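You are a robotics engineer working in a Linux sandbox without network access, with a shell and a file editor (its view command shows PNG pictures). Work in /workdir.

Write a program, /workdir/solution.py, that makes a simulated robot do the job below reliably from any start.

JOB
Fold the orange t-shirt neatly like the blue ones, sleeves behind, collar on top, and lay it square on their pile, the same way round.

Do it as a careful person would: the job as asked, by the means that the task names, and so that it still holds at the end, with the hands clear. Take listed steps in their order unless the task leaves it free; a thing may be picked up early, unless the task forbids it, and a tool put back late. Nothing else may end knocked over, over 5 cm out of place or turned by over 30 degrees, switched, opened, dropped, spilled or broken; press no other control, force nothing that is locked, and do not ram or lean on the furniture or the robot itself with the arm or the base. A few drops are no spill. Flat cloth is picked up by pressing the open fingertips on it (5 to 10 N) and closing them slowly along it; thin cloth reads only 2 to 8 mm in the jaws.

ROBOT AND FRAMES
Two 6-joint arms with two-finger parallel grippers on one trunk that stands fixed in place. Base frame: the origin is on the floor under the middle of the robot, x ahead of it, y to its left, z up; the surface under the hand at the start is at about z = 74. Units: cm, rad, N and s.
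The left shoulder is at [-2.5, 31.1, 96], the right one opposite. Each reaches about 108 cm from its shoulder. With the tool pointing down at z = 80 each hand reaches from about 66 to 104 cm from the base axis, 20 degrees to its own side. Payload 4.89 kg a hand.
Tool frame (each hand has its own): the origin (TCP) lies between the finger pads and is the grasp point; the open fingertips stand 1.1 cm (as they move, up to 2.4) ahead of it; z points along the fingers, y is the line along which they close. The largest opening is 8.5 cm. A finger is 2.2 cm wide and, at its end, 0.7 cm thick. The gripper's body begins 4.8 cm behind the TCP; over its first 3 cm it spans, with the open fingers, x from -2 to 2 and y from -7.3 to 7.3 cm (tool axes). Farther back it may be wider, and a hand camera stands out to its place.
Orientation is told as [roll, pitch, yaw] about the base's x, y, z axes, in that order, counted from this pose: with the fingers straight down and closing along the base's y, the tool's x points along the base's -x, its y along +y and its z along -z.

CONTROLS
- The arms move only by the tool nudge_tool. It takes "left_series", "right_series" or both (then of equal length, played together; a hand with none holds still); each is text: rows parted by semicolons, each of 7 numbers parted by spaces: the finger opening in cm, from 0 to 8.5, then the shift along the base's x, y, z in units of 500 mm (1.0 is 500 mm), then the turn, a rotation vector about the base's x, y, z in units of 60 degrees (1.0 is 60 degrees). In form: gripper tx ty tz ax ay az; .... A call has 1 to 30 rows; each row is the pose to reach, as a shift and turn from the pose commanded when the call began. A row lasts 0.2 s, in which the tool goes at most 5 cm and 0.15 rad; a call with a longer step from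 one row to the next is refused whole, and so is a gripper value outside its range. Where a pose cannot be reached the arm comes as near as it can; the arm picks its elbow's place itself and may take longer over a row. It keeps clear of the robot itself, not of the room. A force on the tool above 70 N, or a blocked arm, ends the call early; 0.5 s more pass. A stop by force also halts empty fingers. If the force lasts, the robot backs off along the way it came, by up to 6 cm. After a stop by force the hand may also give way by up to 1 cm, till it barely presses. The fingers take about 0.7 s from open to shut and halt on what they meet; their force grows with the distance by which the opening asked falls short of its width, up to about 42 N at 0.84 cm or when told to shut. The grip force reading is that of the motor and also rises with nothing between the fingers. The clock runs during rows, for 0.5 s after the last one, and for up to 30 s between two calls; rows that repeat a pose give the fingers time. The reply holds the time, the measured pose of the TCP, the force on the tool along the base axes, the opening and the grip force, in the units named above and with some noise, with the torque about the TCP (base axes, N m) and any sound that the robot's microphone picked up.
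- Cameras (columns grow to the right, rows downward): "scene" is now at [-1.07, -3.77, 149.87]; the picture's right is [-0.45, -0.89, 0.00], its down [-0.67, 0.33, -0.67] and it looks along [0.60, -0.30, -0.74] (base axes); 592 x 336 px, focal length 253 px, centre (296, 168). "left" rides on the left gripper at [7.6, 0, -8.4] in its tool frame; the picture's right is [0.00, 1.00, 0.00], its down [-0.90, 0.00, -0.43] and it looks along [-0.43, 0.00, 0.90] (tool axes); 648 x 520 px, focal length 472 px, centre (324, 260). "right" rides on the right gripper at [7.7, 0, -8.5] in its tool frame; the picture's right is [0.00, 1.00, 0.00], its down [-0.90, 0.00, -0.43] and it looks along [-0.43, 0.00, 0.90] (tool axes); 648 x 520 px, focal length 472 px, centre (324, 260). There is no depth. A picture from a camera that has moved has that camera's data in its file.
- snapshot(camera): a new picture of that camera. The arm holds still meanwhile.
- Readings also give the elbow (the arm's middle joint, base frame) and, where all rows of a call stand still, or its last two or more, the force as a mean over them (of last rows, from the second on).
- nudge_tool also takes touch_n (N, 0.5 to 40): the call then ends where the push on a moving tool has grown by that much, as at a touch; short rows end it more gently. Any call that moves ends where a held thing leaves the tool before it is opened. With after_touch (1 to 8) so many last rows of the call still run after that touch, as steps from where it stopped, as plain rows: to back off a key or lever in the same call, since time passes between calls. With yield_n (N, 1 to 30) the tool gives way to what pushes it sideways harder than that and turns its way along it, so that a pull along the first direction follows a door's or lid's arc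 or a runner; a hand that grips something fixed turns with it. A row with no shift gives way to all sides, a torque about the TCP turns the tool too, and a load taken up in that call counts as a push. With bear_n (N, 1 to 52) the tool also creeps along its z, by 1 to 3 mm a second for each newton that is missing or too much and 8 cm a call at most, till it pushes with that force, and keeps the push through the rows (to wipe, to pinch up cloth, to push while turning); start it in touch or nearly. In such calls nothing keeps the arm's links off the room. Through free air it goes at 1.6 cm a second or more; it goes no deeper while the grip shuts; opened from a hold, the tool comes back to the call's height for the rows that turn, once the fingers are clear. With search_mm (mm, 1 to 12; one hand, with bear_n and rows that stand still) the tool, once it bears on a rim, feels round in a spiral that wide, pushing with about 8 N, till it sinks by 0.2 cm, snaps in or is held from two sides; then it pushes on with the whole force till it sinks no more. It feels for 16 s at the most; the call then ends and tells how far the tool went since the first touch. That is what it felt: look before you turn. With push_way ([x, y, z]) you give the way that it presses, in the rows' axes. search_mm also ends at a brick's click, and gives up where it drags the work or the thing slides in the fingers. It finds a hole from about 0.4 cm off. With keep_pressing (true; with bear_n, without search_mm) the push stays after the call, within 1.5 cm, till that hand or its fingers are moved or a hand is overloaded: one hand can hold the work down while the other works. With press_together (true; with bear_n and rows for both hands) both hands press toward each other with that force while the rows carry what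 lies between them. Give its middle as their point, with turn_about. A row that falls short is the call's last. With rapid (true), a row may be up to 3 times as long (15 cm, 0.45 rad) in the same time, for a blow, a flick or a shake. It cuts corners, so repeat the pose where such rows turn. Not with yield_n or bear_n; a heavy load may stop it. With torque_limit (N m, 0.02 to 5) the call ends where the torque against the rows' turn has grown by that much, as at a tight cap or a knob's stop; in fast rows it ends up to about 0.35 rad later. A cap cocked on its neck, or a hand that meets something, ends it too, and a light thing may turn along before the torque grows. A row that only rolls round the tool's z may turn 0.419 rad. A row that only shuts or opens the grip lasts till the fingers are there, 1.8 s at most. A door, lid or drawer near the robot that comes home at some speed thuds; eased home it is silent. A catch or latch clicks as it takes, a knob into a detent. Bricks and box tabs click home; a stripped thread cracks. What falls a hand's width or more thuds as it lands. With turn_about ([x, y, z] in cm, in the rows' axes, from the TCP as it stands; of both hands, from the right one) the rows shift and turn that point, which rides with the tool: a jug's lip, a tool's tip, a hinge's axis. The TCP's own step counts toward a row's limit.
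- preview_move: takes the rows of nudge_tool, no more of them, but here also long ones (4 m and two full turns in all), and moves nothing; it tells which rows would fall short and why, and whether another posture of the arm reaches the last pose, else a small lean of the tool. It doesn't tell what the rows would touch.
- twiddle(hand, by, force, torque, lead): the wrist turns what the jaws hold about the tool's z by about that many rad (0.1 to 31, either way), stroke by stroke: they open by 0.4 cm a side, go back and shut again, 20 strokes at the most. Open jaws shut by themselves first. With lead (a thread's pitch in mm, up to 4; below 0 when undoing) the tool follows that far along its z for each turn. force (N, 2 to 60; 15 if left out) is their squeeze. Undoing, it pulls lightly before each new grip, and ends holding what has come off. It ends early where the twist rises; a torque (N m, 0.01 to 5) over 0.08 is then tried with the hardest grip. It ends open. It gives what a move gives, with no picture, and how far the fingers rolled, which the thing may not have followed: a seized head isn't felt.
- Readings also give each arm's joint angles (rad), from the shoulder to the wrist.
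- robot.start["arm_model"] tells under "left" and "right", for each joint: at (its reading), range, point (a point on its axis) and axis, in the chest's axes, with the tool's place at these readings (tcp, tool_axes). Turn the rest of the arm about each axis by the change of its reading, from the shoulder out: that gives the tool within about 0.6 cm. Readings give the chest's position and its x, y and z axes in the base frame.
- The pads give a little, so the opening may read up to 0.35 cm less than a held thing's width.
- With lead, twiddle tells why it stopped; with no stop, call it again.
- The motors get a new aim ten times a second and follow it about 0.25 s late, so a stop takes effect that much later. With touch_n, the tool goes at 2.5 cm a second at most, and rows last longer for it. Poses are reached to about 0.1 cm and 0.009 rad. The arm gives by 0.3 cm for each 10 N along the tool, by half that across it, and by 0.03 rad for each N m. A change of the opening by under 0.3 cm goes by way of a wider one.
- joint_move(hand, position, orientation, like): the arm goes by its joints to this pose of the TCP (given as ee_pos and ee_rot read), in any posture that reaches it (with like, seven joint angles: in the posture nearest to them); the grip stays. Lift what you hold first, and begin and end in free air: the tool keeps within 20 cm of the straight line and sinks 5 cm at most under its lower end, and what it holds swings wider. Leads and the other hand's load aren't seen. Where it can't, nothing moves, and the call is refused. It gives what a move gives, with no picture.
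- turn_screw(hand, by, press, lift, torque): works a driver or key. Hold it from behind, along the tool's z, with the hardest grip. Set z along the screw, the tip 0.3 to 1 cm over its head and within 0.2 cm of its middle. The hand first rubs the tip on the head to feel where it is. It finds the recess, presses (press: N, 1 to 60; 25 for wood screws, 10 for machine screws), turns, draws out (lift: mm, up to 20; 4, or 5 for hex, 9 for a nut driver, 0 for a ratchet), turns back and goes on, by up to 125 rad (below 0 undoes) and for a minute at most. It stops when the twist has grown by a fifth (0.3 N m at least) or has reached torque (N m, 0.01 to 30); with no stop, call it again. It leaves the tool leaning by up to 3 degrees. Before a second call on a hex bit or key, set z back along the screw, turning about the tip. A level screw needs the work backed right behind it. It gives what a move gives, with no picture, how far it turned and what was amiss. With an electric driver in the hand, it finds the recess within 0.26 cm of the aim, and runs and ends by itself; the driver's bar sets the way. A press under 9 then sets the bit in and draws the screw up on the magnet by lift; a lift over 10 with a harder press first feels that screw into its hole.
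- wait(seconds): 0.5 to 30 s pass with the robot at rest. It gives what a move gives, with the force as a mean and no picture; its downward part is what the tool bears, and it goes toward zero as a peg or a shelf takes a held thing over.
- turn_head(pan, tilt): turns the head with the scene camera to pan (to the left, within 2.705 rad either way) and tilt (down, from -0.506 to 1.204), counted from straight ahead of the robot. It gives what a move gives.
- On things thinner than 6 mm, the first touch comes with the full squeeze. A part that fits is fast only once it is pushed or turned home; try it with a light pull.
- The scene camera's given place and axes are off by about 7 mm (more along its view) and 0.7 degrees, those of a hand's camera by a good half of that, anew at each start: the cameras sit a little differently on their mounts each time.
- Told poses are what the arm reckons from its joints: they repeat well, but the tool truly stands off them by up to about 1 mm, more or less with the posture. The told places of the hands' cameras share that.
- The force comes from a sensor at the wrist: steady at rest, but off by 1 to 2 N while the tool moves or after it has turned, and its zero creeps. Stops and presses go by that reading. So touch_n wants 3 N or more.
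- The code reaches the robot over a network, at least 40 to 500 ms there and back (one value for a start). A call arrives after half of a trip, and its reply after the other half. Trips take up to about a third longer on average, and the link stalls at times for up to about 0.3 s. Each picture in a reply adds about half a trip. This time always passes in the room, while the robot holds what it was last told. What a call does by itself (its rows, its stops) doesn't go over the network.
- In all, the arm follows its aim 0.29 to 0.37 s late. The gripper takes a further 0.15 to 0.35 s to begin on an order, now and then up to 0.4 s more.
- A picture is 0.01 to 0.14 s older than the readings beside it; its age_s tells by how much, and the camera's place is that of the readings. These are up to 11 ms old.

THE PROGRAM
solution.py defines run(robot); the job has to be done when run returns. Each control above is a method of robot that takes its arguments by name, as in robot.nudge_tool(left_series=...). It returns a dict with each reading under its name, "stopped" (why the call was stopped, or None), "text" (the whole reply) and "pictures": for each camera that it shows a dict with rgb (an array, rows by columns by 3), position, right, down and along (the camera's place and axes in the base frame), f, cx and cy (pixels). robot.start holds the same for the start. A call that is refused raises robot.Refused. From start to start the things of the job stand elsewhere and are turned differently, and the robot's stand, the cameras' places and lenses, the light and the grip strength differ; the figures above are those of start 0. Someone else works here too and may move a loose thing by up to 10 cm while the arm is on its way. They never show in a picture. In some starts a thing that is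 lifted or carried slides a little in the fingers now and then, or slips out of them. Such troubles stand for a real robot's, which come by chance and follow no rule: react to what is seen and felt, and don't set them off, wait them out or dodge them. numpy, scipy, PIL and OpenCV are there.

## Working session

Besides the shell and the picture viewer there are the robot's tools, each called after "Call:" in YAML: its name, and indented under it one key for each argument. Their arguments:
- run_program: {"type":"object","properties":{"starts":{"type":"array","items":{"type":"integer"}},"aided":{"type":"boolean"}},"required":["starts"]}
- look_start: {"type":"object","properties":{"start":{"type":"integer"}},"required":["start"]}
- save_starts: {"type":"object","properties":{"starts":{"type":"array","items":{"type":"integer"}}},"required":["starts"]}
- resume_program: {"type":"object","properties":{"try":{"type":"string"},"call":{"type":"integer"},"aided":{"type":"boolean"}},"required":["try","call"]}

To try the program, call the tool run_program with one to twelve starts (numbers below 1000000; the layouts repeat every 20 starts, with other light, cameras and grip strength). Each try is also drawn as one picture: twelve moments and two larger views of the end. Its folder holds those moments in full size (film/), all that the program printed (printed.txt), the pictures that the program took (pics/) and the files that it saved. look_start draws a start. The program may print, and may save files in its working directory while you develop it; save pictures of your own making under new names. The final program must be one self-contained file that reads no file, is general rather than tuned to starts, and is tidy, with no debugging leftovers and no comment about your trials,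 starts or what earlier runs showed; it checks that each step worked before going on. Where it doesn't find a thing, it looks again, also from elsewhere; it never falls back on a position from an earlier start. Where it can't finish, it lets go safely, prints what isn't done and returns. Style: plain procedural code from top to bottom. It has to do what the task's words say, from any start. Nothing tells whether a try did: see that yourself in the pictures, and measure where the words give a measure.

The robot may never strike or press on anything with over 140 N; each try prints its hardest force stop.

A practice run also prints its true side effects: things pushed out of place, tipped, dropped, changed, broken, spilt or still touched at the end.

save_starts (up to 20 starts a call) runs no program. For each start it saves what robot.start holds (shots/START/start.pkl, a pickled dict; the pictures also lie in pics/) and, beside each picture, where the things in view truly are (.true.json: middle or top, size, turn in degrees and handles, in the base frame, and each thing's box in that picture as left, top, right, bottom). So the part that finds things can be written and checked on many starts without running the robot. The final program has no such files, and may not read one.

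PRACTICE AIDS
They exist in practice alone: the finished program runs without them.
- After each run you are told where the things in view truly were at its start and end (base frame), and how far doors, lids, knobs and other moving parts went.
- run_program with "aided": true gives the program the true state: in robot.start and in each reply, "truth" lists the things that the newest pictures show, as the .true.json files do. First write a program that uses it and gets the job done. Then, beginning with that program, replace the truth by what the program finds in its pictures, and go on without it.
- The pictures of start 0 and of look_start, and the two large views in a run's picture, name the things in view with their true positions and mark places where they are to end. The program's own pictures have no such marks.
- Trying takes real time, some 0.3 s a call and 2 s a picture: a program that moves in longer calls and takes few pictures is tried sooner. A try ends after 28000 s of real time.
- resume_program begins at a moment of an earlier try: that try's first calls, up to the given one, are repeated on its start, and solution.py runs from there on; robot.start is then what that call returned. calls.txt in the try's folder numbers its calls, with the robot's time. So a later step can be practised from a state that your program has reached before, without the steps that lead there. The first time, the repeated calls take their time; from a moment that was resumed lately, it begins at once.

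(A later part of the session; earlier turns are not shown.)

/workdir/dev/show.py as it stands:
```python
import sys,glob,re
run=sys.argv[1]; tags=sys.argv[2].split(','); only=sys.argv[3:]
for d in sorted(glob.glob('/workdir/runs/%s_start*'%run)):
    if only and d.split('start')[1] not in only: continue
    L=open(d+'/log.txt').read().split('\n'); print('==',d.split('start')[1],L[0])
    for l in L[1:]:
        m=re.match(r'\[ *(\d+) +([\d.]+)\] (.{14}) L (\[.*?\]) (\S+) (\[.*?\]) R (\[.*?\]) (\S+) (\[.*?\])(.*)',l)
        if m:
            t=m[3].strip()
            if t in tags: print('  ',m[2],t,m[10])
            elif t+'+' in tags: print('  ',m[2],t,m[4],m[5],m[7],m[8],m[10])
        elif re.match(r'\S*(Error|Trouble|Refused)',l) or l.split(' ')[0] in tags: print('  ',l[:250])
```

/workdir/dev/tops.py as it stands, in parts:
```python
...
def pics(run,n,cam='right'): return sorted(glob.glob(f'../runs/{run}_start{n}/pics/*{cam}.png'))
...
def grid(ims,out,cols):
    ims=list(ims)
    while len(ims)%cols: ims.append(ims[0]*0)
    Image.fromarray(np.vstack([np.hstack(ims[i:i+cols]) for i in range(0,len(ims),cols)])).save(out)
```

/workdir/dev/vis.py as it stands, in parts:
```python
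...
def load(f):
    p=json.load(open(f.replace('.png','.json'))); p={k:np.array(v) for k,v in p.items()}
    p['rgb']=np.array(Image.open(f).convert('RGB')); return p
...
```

View /tmp/a.png

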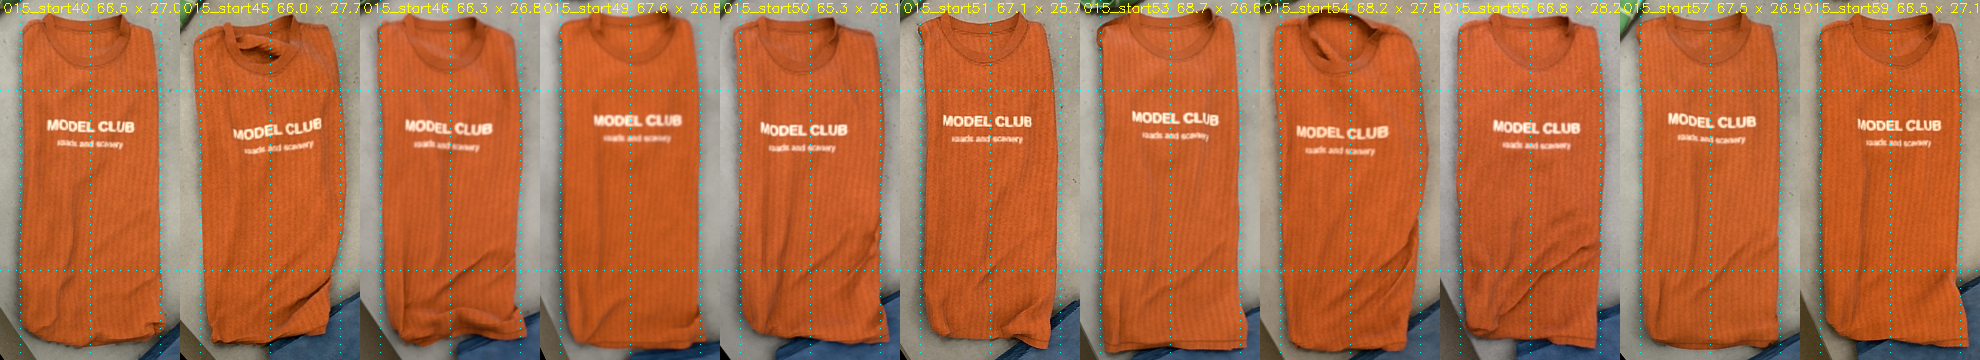

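View /tmp/b.png

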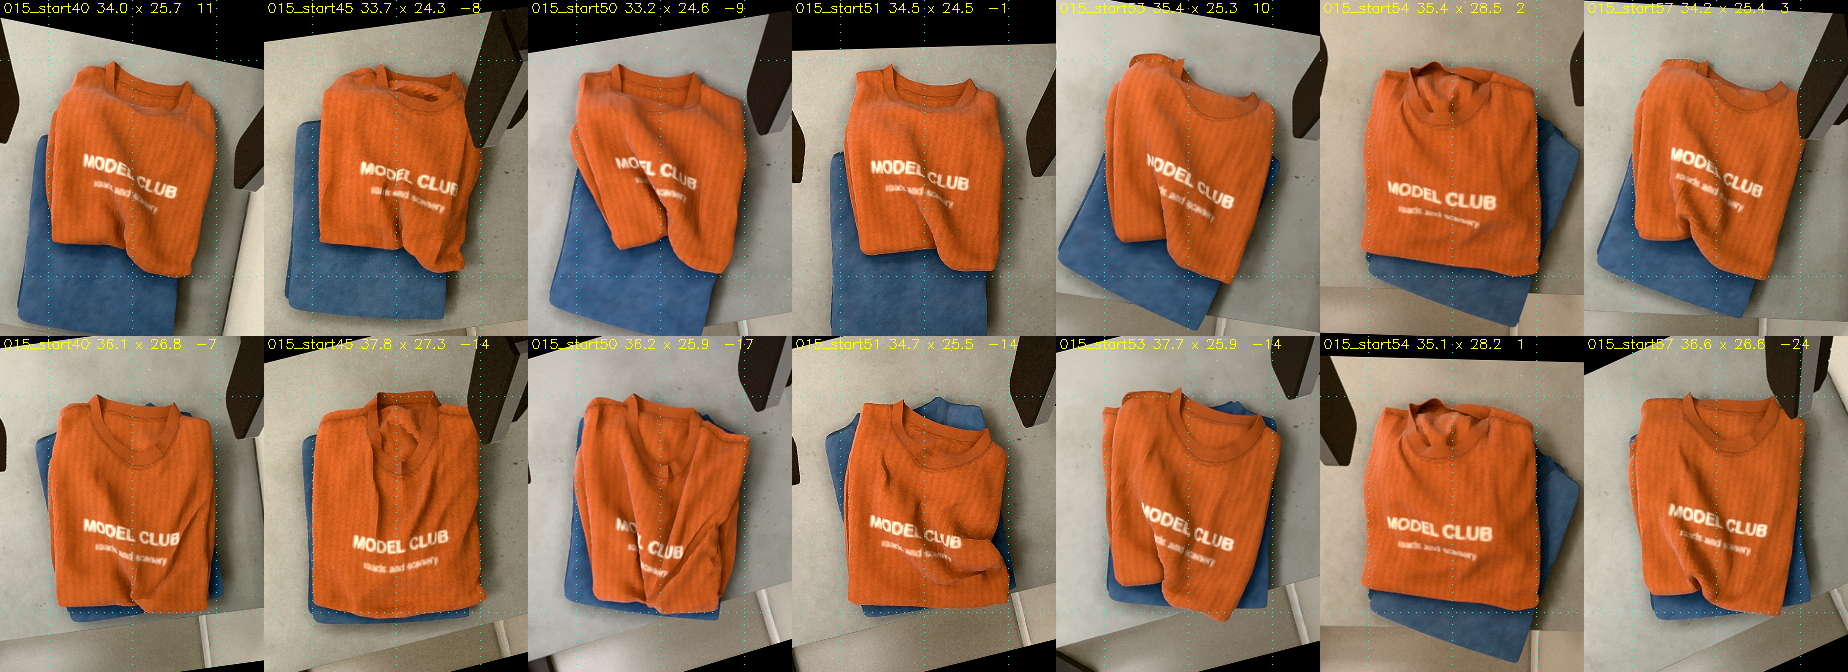

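```bash
cd /workdir; python3 dev/show.py 015 shoulders+,edge+,towed+ 40 45 50 53 54 57 58 | cut -c1-110; cd dev; cat > v1.py <<'E'
from tops import *
ims=[]
for f in [pics('015',58)[3],pics('015',54)[4],pics('015',45)[4],pics('015',40)[9],pics('015',45)[9],pics('015',40)[2]]:
    im=load(f)['rgb'][::-1,::-1].copy(); cv2.putText(im,f[8:],(5,510),0,.7,(0,255,255),2); ims.append(cv2.resize(im,(540,433)))
grid(ims,'/tmp/a.png',3)
E
python3 v1.py
```

```text
== 40 40 {}
   65.6 shoulders [56.3, -40.0, 74.4] 0.27 [80.1, -61.1, 74.3] 0.39 
   145.3 towed [41.8, -44.9, 85.8] 4.56 [47.4, -102.8, 79.3] 0.63 
   164.6 edge [40.1, 24.0, 106.1] 8.52 [51.3, -94.3, 78.4] 0.81 
   167.8 towed [40.1, 24.0, 106.1] 8.52 [36.4, -90.6, 79.1] 0.72 
== 45 45 {'bias': -80, 'bite': 2.5}
   67.0 shoulders [54.0, -31.0, 74.3] 0.29 [76.2, -54.0, 74.2] 0.40 
   151.7 towed [43.6, -30.7, 86.1] 4.52 [43.5, -80.0, 79.3] 0.65 
   170.9 edge [40.0, 24.0, 106.0] 8.51 [49.3, -72.9, 78.4] 0.36 
   174.4 towed [40.0, 23.9, 106.0] 8.51 [37.6, -66.0, 79.2] 0.25 
   190.1 edge [40.0, 24.0, 106.0] 8.51 [39.4, -67.7, 78.3] 0.25 
   192.2 towed [40.0, 24.0, 106.0] 8.51 [37.6, -66.1, 79.1] 0.25 
== 50 50 {'side': 6, 'height': 10}
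   58.5 shoulders [50.6, -43.8, 74.4] 0.45 [73.7, -65.6, 74.4] 0.66 
   136.0 towed [40.8, -44.5, 85.9] 4.51 [37.8, -91.9, 79.4] 0.73 
   154.9 edge [40.0, 24.0, 106.1] 8.50 [46.2, -84.1, 78.9] 0.73 
   158.1 towed [40.0, 24.0, 106.1] 8.50 [31.9, -75.7, 79.3] 0.66 
   172.0 edge [40.0, 24.0, 106.1] 8.50 [32.3, -79.3, 79.1] 0.73 
   173.7 towed [40.0, 24.0, 106.1] 8.50 [31.9, -75.8, 79.4] 0.66 
== 53 53 {'bias': -80, 'late': -100, 'short': 6, 'back': 1.5}
   70.3 shoulders [65.6, -34.1, 74.5] 0.32 [89.8, -54.8, 74.2] 0.44 
   157.7 towed [52.3, -38.2, 86.0] 4.49 [50.2, -87.0, 79.4] 0.64 
   176.0 edge [40.0, 24.0, 106.1] 8.49 [52.8, -81.8, 78.6] 0.71 
   178.9 towed [40.0, 24.0, 106.1] 8.49 [45.0, -73.1, 79.2] 0.69 
== 54 54 {'early': 0, 'bias': -40, 'side': 6, 'short': 0, 'aside': -0.5}
   67.8 shoulders [59.6, -44.8, 74.4] 0.29 [83.6, -65.1, 75.0] 0.15 
   149.2 towed [46.2, -43.6, 85.7] 4.52 [41.3, -98.0, 79.3] 0.25 
   167.3 edge [40.0, 24.0, 106.0] 8.51 [44.4, -86.0, 80.4] 0.00 
   172.0 towed [40.0, 24.0, 106.0] 8.51 [37.3, -84.8, 79.3] 0.00 
   186.7 edge [40.0, 24.0, 106.0] 8.51 [44.6, -85.8, 80.4] 0.00 
   191.5 towed [40.0, 24.0, 106.0] 8.51 [37.4, -84.7, 79.3] 0.00 
== 57 57 {'early': 0, 'late': -100, 'short': 6, 'back': 0, 'tilt': 0}
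   67.3 shoulders [50.3, -34.9, 74.2] 0.27 [72.9, -57.6, 74.2] 0.61 
   152.8 towed [43.8, -35.2, 86.2] 4.48 [36.0, -89.3, 79.4] 0.65 
   172.4 edge [40.1, 24.0, 106.1] 8.47 [39.0, -83.0, 78.4] 0.76 
   174.8 towed [40.1, 24.0, 106.1] 8.47 [32.9, -75.5, 79.0] 0.72 
   190.6 edge [40.1, 24.0, 106.1] 8.47 [36.3, -74.7, 78.5] 0.57 
   192.2 towed [40.1, 24.0, 106.1] 8.47 [32.9, -75.5, 79.1] 0.61 
== 58 58 {'bias': -40, 'side': 6, 'late': -100, 'short': 13, 'height': 10}
   60.6 shoulders [50.2, -41.9, 74.3] 0.45 [73.4, -63.9, 74.3] 0.00 
   <run_path>.Trouble: the right hand holds no cloth
```

View /tmp/a.png

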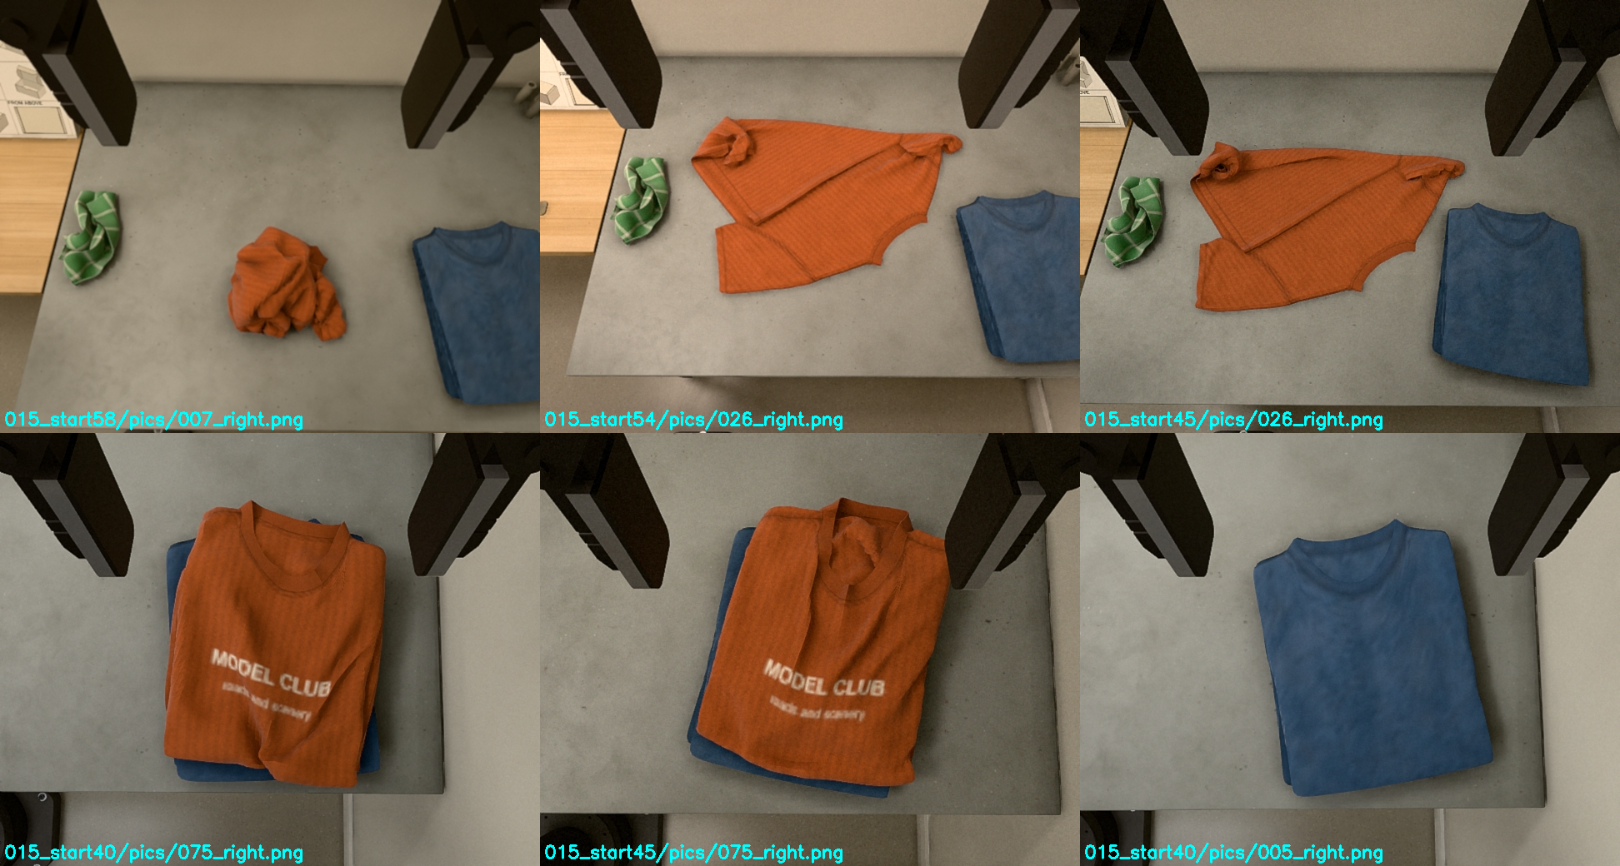

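```bash
cd /workdir/dev; ls -la; wc -l *.py; cat p0_head.py p1_motion.py
```

```text
total 200
drwxr-xr-x 2 agent agent  4096 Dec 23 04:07 .
drwxr-xr-x 7 agent agent  4096 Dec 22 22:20 ..
-rw-r--r-- 1 agent agent   445 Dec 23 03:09 build.py
-rw-r--r-- 1 agent agent  1142 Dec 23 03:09 dbg.py
-rw-r--r-- 1 agent agent   919 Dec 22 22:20 e1.py
-rw-r--r-- 1 agent agent   930 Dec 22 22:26 e2.py
-rw-r--r-- 1 agent agent  3121 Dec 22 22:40 e3.py
-rw-r--r-- 1 agent agent  1076 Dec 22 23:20 e4.py
-rw-r--r-- 1 agent agent  1376 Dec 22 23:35 e5.py
-rw-r--r-- 1 agent agent  2446 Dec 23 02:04 fit1.py
-rw-r--r-- 1 agent agent  1462 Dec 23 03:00 fit2.py
-rw-r--r-- 1 agent agent  1130 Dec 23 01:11 k1.py
-rw-r--r-- 1 agent agent  1174 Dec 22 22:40 layouts.py
-rw-r--r-- 1 agent agent  2933 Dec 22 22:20 lib0.py
-rw-r--r-- 1 agent agent  4055 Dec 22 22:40 lib1.py
-rw-r--r-- 1 agent agent   972 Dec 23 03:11 m1.py
-rw-r--r-- 1 agent agent  2385 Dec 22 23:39 mock.py
-rw-r--r-- 1 agent agent  1815 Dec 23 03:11 p0_head.py
-rw-r--r-- 1 agent agent  6965 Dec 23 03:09 p1_motion.py
-rw-r--r-- 1 agent agent  7133 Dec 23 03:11 p2_vision.py
-rw-r--r-- 1 agent agent 16850 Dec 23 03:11 p3_steps.py
-rw-r--r-- 1 agent agent 10910 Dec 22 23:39 s1.py
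-rw-r--r-- 1 agent agent 10343 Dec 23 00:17 s2.py
-rw-r--r-- 1 agent agent 12466 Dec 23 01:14 s3.py
-rw-r--r-- 1 agent agent 13901 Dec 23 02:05 s4.py
-rw-r--r-- 1 agent agent   610 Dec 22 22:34 sheet.py
-rw-r--r-- 1 agent agent   689 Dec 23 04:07 show.py
-rw-r--r-- 1 agent agent  1128 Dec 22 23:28 t1.py
-rw-r--r-- 1 agent agent   684 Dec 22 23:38 t2.py
-rw-r--r-- 1 agent agent   638 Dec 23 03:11 t3.py
-rw-r--r-- 1 agent agent  2607 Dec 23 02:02 tops.py
-rw-r--r-- 1 agent agent   299 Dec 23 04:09 v1.py
-rw-r--r-- 1 agent agent   597 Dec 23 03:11 variants.py
-rw-r--r-- 1 agent agent  1353 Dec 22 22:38 vis.py
     7 build.py
    18 dbg.py
    24 e1.py
    20 e2.py
    43 e3.py
    20 e4.py
    24 e5.py
    34 fit1.py
    17 fit2.py
    25 k1.py
     5 layouts.py
    77 lib0.py
    87 lib1.py
    15 m1.py
    36 mock.py
    59 p0_head.py
   162 p1_motion.py
   154 p2_vision.py
   361 p3_steps.py
   201 s1.py
   196 s2.py
   248 s3.py
   261 s4.py
    13 sheet.py
    12 show.py
    19 t1.py
    13 t2.py
    10 t3.py
    35 tops.py
     5 v1.py
     4 variants.py
    24 vis.py
  2229 total
"""Open a crumpled orange t-shirt, fold it like the blue ones and put it on their pile.

Lengths are in cm and angles in degrees, in the robot's base frame.
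"""
import cv2
import numpy as np
from scipy.optimize import least_squares, minimize
from scipy.spatial import cKDTree
from scipy.spatial.transform import Rotation

TABLE, SHELF = 74.0, 134.0
PILE_TOP = 3.9
HANDS = ("left", "right")
SIDE = {"left": 1, "right": -1}

# Arms: wrist centre to TCP, wrist link, sideways offset, and the usable length of the two long links.
TOOL, WRIST, OFFSET, REACH = 24.2, 10.0, 13.4, 80.0
TIP = 2.4

# Half of the flat shirt's outline as (up from the hem, out from the middle), from the neck to the hem.
HALF_SHIRT = np.array([(62.8, 0), (63.3, 4.5), (65, 7.9), (63.4, 9.5), (57.5, 21), (52.5, 29.5), (46.5, 37),
                       (36.8, 28.3), (40, 23.5), (0, 23.5), (0, 0)])

# Plan views cover this part of the base frame, with so many pixels to the cm.
PLAN_FROM, PLAN_TO, PLAN_SCALE = np.array([10.0, -135.0]), np.array([125.0, 35.0]), 5

# The robot, its newest reading, and the finger openings last asked for.
now = {}

# What has been seen of the table and of the other things on it.
room = {"shelf": np.inf}


# ---------------------------------------------------------------- geometry

def unit(v):
    return np.asarray(v, float) / np.linalg.norm(v)


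def way(angle):
    return np.array([np.cos(np.radians(angle)), np.sin(np.radians(angle))])


def heading(v):
    return np.degrees(np.arctan2(v[1], v[0]))


def wrap(angle, period=360):
    return (angle + period / 2) % period - period / 2


def axes(angle):
    """Rows: the direction at this angle and the one to its left."""
    return np.array([way(angle), way(angle + 90)])


def above(xy, height):
    return np.array([xy[0], xy[1], TABLE + height])

# ---------------------------------------------------------------- moving

class Trouble(Exception):
    """A step did not work."""


def ask(control, **arguments):
    now["reading"] = getattr(now["robot"], control)(**arguments)
    return now["reading"]


def leaning(angle, toward):
    """The turn that makes downward fingers point by this angle toward a heading."""
    return Rotation.from_rotvec(np.radians(angle) * np.r_[way(toward - 90), 0])


def yawed(angle):
    return Rotation.from_euler("z", angle, degrees=True)


def pointing(turn):
    return turn.apply([0, 0, -1])


def pose_of(hand):
    """A pose is the place of the closed fingertips, the hand's turn from fingers down, and its opening."""
    turn = Rotation.from_euler("xyz", now["reading"][hand + "_ee_rot"])
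    return np.array(now["reading"][hand + "_ee_pos"]) + TIP * pointing(turn), turn, now["opening"][hand]


def tip_of(hand):
    return pose_of(hand)[0]


def arm_heading(hand, point):
    out = point[:2] - now["base"][hand][:2]
    return heading(out) + SIDE[hand] * np.degrees(np.arcsin(OFFSET / max(np.linalg.norm(out), OFFSET)))


def extension(hand, tip, along):
    """How far the two long links must span to put the fingertips there, pointing along this way."""
    wrist = tip - (TOOL + TIP) * along
    normal = np.r_[way(arm_heading(hand, wrist) + 90), 0]
    span = wrist - WRIST * unit(np.cross(along, normal)) - now["base"][hand]
    return np.linalg.norm(span - normal * (span @ normal))


def within_reach(hand, tip, turn, toward=None):
    """The turn, leaned outward by as much as the arm needs to put the fingertips there and to miss the shelf."""
    toward = arm_heading(hand, tip) if toward is None else toward
    tried = []
    for lean in range(0, int(min(52 + 2 * (tip[2] - TABLE), 90)), 2):
        leaned = leaning(lean, toward) * turn
        wrist = tip - (TOOL + TIP) * pointing(leaned)
        at_shelf = max(0, min(wrist[0] + 13 - room["shelf"], wrist[2] + 13 - SHELF))
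        tried.append((extension(hand, tip, pointing(leaned)) + 100 * at_shelf, lean, leaned))
        if tried[-1][0] < REACH:
            break
    return min(tried)[2]


def pose(hand, xy, height, yaw, opening=None, least=0, toward=None):
    """The pose with the fingertips at a place over the table, leaning outward by at least so much."""
    tip = above(xy, height)
    toward = arm_heading(hand, tip) if toward is None else toward
    return tip, within_reach(hand, tip, leaning(least, toward) * yawed(yaw), toward), opening


def shifted(hand, by, opening=None):
    tip, turn, _ = pose_of(hand)
    return tip + by, within_reach(hand, tip + by, turn), opening


def series(first, poses):
    rows = []
    for tip, turn, opening in poses:
        shift = tip - TIP * pointing(turn) - first[0] + TIP * pointing(first[1])
        row = [opening, *(shift / 50), *((turn * first[1].inv()).as_rotvec() / np.radians(60))]
        rows.append(" ".join(f"{value:.5f}" for value in row))
    return "; ".join(rows)


def play(rows, **options):
    """Send each hand through its poses, one to a row."""
    rows = {hand: [pose_of(hand)] + poses for hand, poses in rows.items()}
    for i in range(0, max(map(len, rows.values())) - 1, 30):
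        texts = {hand + "_series": series(poses[i], poses[i + 1:i + 31]) for hand, poses in rows.items()}
        stopped = ask("nudge_tool", **texts, **options)["stopped"]
        if stopped and "touch_n" in options:
            return
        if stopped:
            raise Trouble(stopped)


def travel(ways, step=4.6, rest=0, **options):
    """Move the hands in step through their lists of poses, in straight lines."""
    rows = {hand: [pose_of(hand)] for hand in ways}
    for i in range(max(map(len, ways.values()))):
        legs = {}
        for hand, poses in ways.items():
            (tip, turn, opening), goal = rows[hand][-1], poses[min(i, len(poses) - 1)]
            legs[hand] = (tip, turn, goal[0] - tip, (goal[1] * turn.inv()).as_rotvec(),
                          opening if goal[2] is None else goal[2])
        count = max(1 + int(max(np.linalg.norm(leg[2]) / step, np.linalg.norm(leg[3]) / 0.14)) for leg in legs.values())
        for hand, (tip, turn, shift, twist, opening) in legs.items():
            rows[hand] += [(tip + part * shift, Rotation.from_rotvec(part * twist) * turn, opening)
                           for part in np.arange(1, count + 1) / count]
    for hand in ways:
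        now["opening"][hand] = rows[hand][-1][2]
    play({hand: poses[1:] + poses[-1:] * rest for hand, poses in rows.items()}, **options)
    for hand in ways:
        if not options and np.linalg.norm(tip_of(hand) - rows[hand][-1][0]) > 4:
            raise Trouble(f"the {hand} hand fell short")


def pinch(spots, opening=4.5, surface=0.0, tilt=0, even=False):
    """Press on the cloth and gather it at a spot: from both sides if even, else one finger sweeps in from the edge.

    For each hand: the spot, the heading along which the fingers close on it, and roughly the yaw wanted.
    """
    ways, rows = {}, {}
    sweep = 0 if even else opening / 2
    for hand, (spot, inward, near) in spots.items():
        yaw = near + wrap(inward + 90 - near, 180)
        outward = arm_heading(hand, spot)
        tip = above(spot - sweep * way(inward), surface + 0.6)
        turn = within_reach(hand, above(spot, -1), leaning(tilt, inward) * yawed(yaw), outward + wrap(yaw - outward, 180))
        tip[2] += 1.1 * abs(turn.apply([1, 0, 0])[2])
        high = tip - 10 * pointing(turn)
        ways[hand] = [(high, within_reach(hand, high, turn), opening), (tip + [0, 0, 1], turn, None), (tip, turn, None)]
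    travel(ways)
    for hand, (_, inward, _) in spots.items():
        tip, turn, _ = pose_of(hand)
        creep, along = turn.apply([0.2, 0, 0]), np.r_[sweep * way(inward), 0]
        parts = np.r_[np.zeros(4), np.linspace(0, 1, 10), 1, 1]
        rows[hand] = [(tip + part * along + (1 - k % 2) * creep, turn, opening * (1 - part))
                      for k, part in enumerate(parts)]
        now["opening"][hand] = 0.0
    play(rows, bear_n=7)


def check_hold(*hands):
    for hand in hands:
        if now["reading"][hand + "_width"] < 0.08:
            raise Trouble(f"the {hand} hand holds no cloth")


def stretch(most=8.0, force=4):
    """Draw the hands apart till the cloth is taut; gives the distance between them."""
    apart = unit(tip_of("left") - tip_of("right"))
    travel({hand: [shifted(hand, SIDE[hand] * most * apart)] for hand in HANDS}, step=0.5, touch_n=force)
    check_hold(*HANDS)
    return np.linalg.norm(tip_of("left") - tip_of("right"))


def let_go(outward, opening=4.0):
    """Open each hand toward the cloth's edge, given as a heading, and lift it off."""
    steps = [(0.25, 0), (1.0, 0), (1.8, 0), (2.1, 0.2), (2.3, 1.5), (2.3, 10)]
    travel({hand: [shifted(hand, np.r_[out * way(angle), up], opening) for out, up in steps]
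            for hand, angle in outward.items()})
```

```bash
cd /workdir/dev; cat p2_vision.py dbg.py
```

```text
# ---------------------------------------------------------------- seeing

def plan_view(picture, height=0.4):
    """The picture projected on a level plane (rows along x, columns along y), with the table made mid grey."""
    xs, ys = (np.arange(a, b, 1 / PLAN_SCALE, dtype=np.float32) for a, b in zip(PLAN_FROM, PLAN_TO))
    eye = picture["position"]
    u, v, depth = (np.add.outer((xs - eye[0]) * a[0], (ys - eye[1]) * a[1] + (TABLE + height - eye[2]) * a[2])
                   for a in (picture["right"], picture["down"], picture["along"]))
    zoom = picture["f"] / np.maximum(depth, 0.01)
    view = cv2.remap(cv2.GaussianBlur(picture["rgb"].astype(np.float32), (0, 0), 0.7),
                     np.float32(u * zoom + picture["cx"] - 0.5), np.float32(v * zoom + picture["cy"] - 0.5),
                     cv2.INTER_LINEAR)
    some = view[::6, ::6].reshape(-1, 3)
    grey = some[(some.min(1) > 40) & (some.max(1) < 1.6 * some.min(1))]
    return view * np.float32(128 / np.median(grey, 0)) if len(grey) > 20 else view


def colour_mask(view, colour):
    r, g, b = cv2.split(view + 6)
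    if colour == "orange":
        mask = (r > 1.6 * g) & (r > 1.9 * b) & (r > 40)
    elif colour == "blue":
        mask = (b > 1.4 * r) & (b > 1.15 * g) & (b > 28) & (g < 140)
    else:
        mask = (g > 1.2 * r) & (g > 1.15 * b) & (g > 35)
    return cv2.morphologyEx(np.uint8(mask), cv2.MORPH_OPEN, np.ones((3, 3)))


def outline(view, *colours, least=60):
    """The border of the largest patch of these colours, as points in order; None if there is no such patch."""
    gap = 15 if "green" in colours else 1 + 2 * len(colours)
    mask = np.max([colour_mask(view, colour) for colour in colours], 0)
    mask = cv2.morphologyEx(mask, cv2.MORPH_CLOSE, np.ones((gap, gap)))
    borders = cv2.findContours(mask, cv2.RETR_EXTERNAL, cv2.CHAIN_APPROX_NONE)[0]
    border = max(borders, key=cv2.contourArea, default=None)
    if border is None or cv2.contourArea(border) < least * PLAN_SCALE ** 2:
        return None
    return border[:, 0, ::-1] / PLAN_SCALE + PLAN_FROM


def pixels(points):
    return np.int32(np.round((points - PLAN_FROM) * PLAN_SCALE))


def touching(mask, points, within):
    """For each point, whether it is this near to the mask."""
    size = 1 + 2 * int(within * PLAN_SCALE)
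    return cv2.dilate(np.uint8(mask), np.ones((size, size)))[tuple(pixels(points).T)] > 0


def depth_in(border, points):
    """How far each point lies inside a border; below zero outside it."""
    border = np.float32(border[::4])
    return np.array([cv2.pointPolygonTest(border, tuple(point), True) for point in points])


def area(points):
    return cv2.contourArea(np.float32(points))


def middle(points):
    m = cv2.moments(np.float32(points))
    return np.array([m["m10"], m["m01"]]) / m["m00"]


def farthest(points, direction, band=0.4):
    reach = points @ unit(direction)
    best = points[reach.argmax()]
    return points[(reach > reach.max() - band) & (np.linalg.norm(points - best, axis=1) < 3)].mean(0)


def polyline(corners, step=0.5):
    run = np.r_[0, np.cumsum(np.linalg.norm(np.diff(corners, axis=0), axis=1))]
    at = np.arange(0, run[-1], step)
    return np.c_[np.interp(at, run, corners[:, 0]), np.interp(at, run, corners[:, 1])]


def find_collar(border, half_width=19):
    """Match the shape of neck and shoulders: the point between the collar's tips, the way it faces, the misfit."""
    top = HALF_SHIRT[:7] - [HALF_SHIRT[2, 0], 0]
    shape = polyline(np.r_[top[:0:-1] * [1, -1], top])
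    shape = shape[abs(shape[:, 1]) < half_width]
    tree = cKDTree(border)
    even = polyline(np.r_[border, border[:1]][::3], 1.0)
    guesses = []
    for a, b in zip(even, np.roll(even, -17, 0)):
        centre, angle = (a + b) / 2, heading(b - a) + 90
        if cv2.pointPolygonTest(np.float32(even), tuple(centre + 5 * way(angle)), False) > 0:
            angle += 180
        guesses.append([*centre, angle])

    def gaps(pose):
        return tree.query(shape @ axes(pose[2]) + pose[:2])[0]

    guesses.sort(key=lambda pose: np.mean(gaps(pose) ** 2))
    best = min((least_squares(gaps, pose, diff_step=1e-3, x_scale=[1, 1, 5], max_nfev=20) for pose in guesses[:4]),
               key=lambda fit: fit.cost)
    return best.x[:2], wrap(best.x[2]), np.sqrt(np.mean(best.fun ** 2))


def find_print(view, border):
    """The points of the pale print on the shirt's chest; None if it is not in sight."""
    inside = np.zeros(view.shape[:2], np.uint8)
    cv2.fillPoly(inside, [pixels(border)[:, ::-1].copy()], 1)
    inside = cv2.erode(inside, np.ones((15, 15))) > 0
    red, green, _ = np.median(view[inside], 0)
    pale = np.argwhere(inside & (view[..., 1] > 1.55 * green) & (view[..., 0] > 0.9 * red))
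    return pale / PLAN_SCALE + PLAN_FROM if len(pale) > 5 * PLAN_SCALE ** 2 else None


def fit_box(border, near=0.0):
    """The rectangle round a folded shirt: its middle, the heading of its length (close to near), length and width."""
    angle = near + wrap(cv2.minAreaRect(np.float32(border))[2] - near, 90)
    for _ in range(2):
        local = border @ axes(angle).T
        low, high = local.min(0), local.max(0)
        centre, size = (low + high) / 2, high - low
        local -= centre
        flanks = [local[(abs(local[:, 0] + 1) < 0.36 * size[0]) & (s * local[:, 1] > 0)] for s in (1, -1)]
        lines = np.array([np.polyfit(*flank.T, 1) for flank in flanks])
        centre = np.array([centre[0], centre[1] + lines[:, 1].mean()]) @ axes(angle)
        angle += np.degrees(np.arctan(lines[:, 0].mean()))
    return centre, angle, size[0], lines[0, 1] - lines[1, 1]


def table_edge(view, pile, axis, nearest, widest, contrast):
    """The least x (axis 0) or y (axis 1) to which the table goes on in a band beside the pile: a step in colour."""
    low, high = pixels(pile.min(0) - nearest), pixels(pile.max(0))
    band = view.swapaxes(0, axis)[:max(low[axis], 0), max(low[1 - axis], 0):high[1 - axis]]
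    rows = np.flatnonzero((band[..., 0] > 0).mean(1) > 0.9)[3:][-widest * PLAN_SCALE:]
    if len(rows) < 8:
        return pile[:, axis].min() - 2 * nearest
    profile = np.log(np.median(band[rows], 1) + 1)
    steps = np.linalg.norm(profile[4:] - profile[:-4], axis=1)
    return PLAN_FROM[axis] + rows[steps.argmax() + 2 if steps.max() > contrast else 0] / PLAN_SCALE


def follow_pile(view, pile):
    """The pile's outline, shifted and turned to match what shows of the pile from under the shirt."""
    seen = outline(view, "blue", "orange")[::4]
    seen = seen[~touching(view.max(2) == 0, seen, 0.8) & (depth_in(pile, seen) > -15)]
    bare = ~touching(colour_mask(view, "orange"), seen, 0.4)
    centre = middle(pile)

    def gaps(move):
        depth = depth_in(pile, (seen - centre - move[:2]) @ axes(move[2]).T + centre)
        return np.r_[depth[bare], np.maximum(depth[~bare], 0), move * [0.5, 0.5, 0.2]]

    move = least_squares(lambda x: gaps(x - 100), np.full(3, 100.0), diff_step=1e-3, x_scale=[1, 1, 3],
                         loss="soft_l1", f_scale=0.5, max_nfev=25).x - 100
    return (pile - centre) @ axes(move[2]) + centre + move[:2]


import time
T0 = time.time()
def note(*a):
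    with open('log.txt', 'a') as f:
        f.write(' '.join(str(np.round(x, 1).tolist()) if isinstance(x, (np.ndarray, float, np.floating)) else str(x) for x in a) + '\n')
def log(tag, *a):
    r = now['reading']
    note('[%5.0f %5.1f] %-14s' % (time.time() - T0, r['clock'], tag), 'L', tip_of('left'), '%.2f' % r['left_width'], r['left_contact_force'], 'R', tip_of('right'), '%.2f' % r['right_width'], r['right_contact_force'], *a)
def peek(c='scene'):
    return now['robot'].snapshot(camera=c)['pictures'][c]
def layout():
    v = np.r_[now['robot'].start['right_ee_pos'], now['robot'].start['left_ee_pos']]
    return min(LAYOUTS, key=lambda i: np.linalg.norm(v - LAYOUTS[i]))
def begin(robot):
    now.update(robot=robot, reading=robot.start, base={'left': np.array([6., 42, 96]), 'right': np.array([6., -42, 96])})
    if 'left_ee_pos' not in robot.start: ask('wait', seconds=0.5)
    now['opening'] = {h: (0.0 if now['reading'][h + '_width'] < 2.5 else min(8.5, now['reading'][h + '_width'])) for h in HANDS}
    V.update(VARIANTS.get(layout(), {})); note(layout(), VARIANTS.get(layout()))
```

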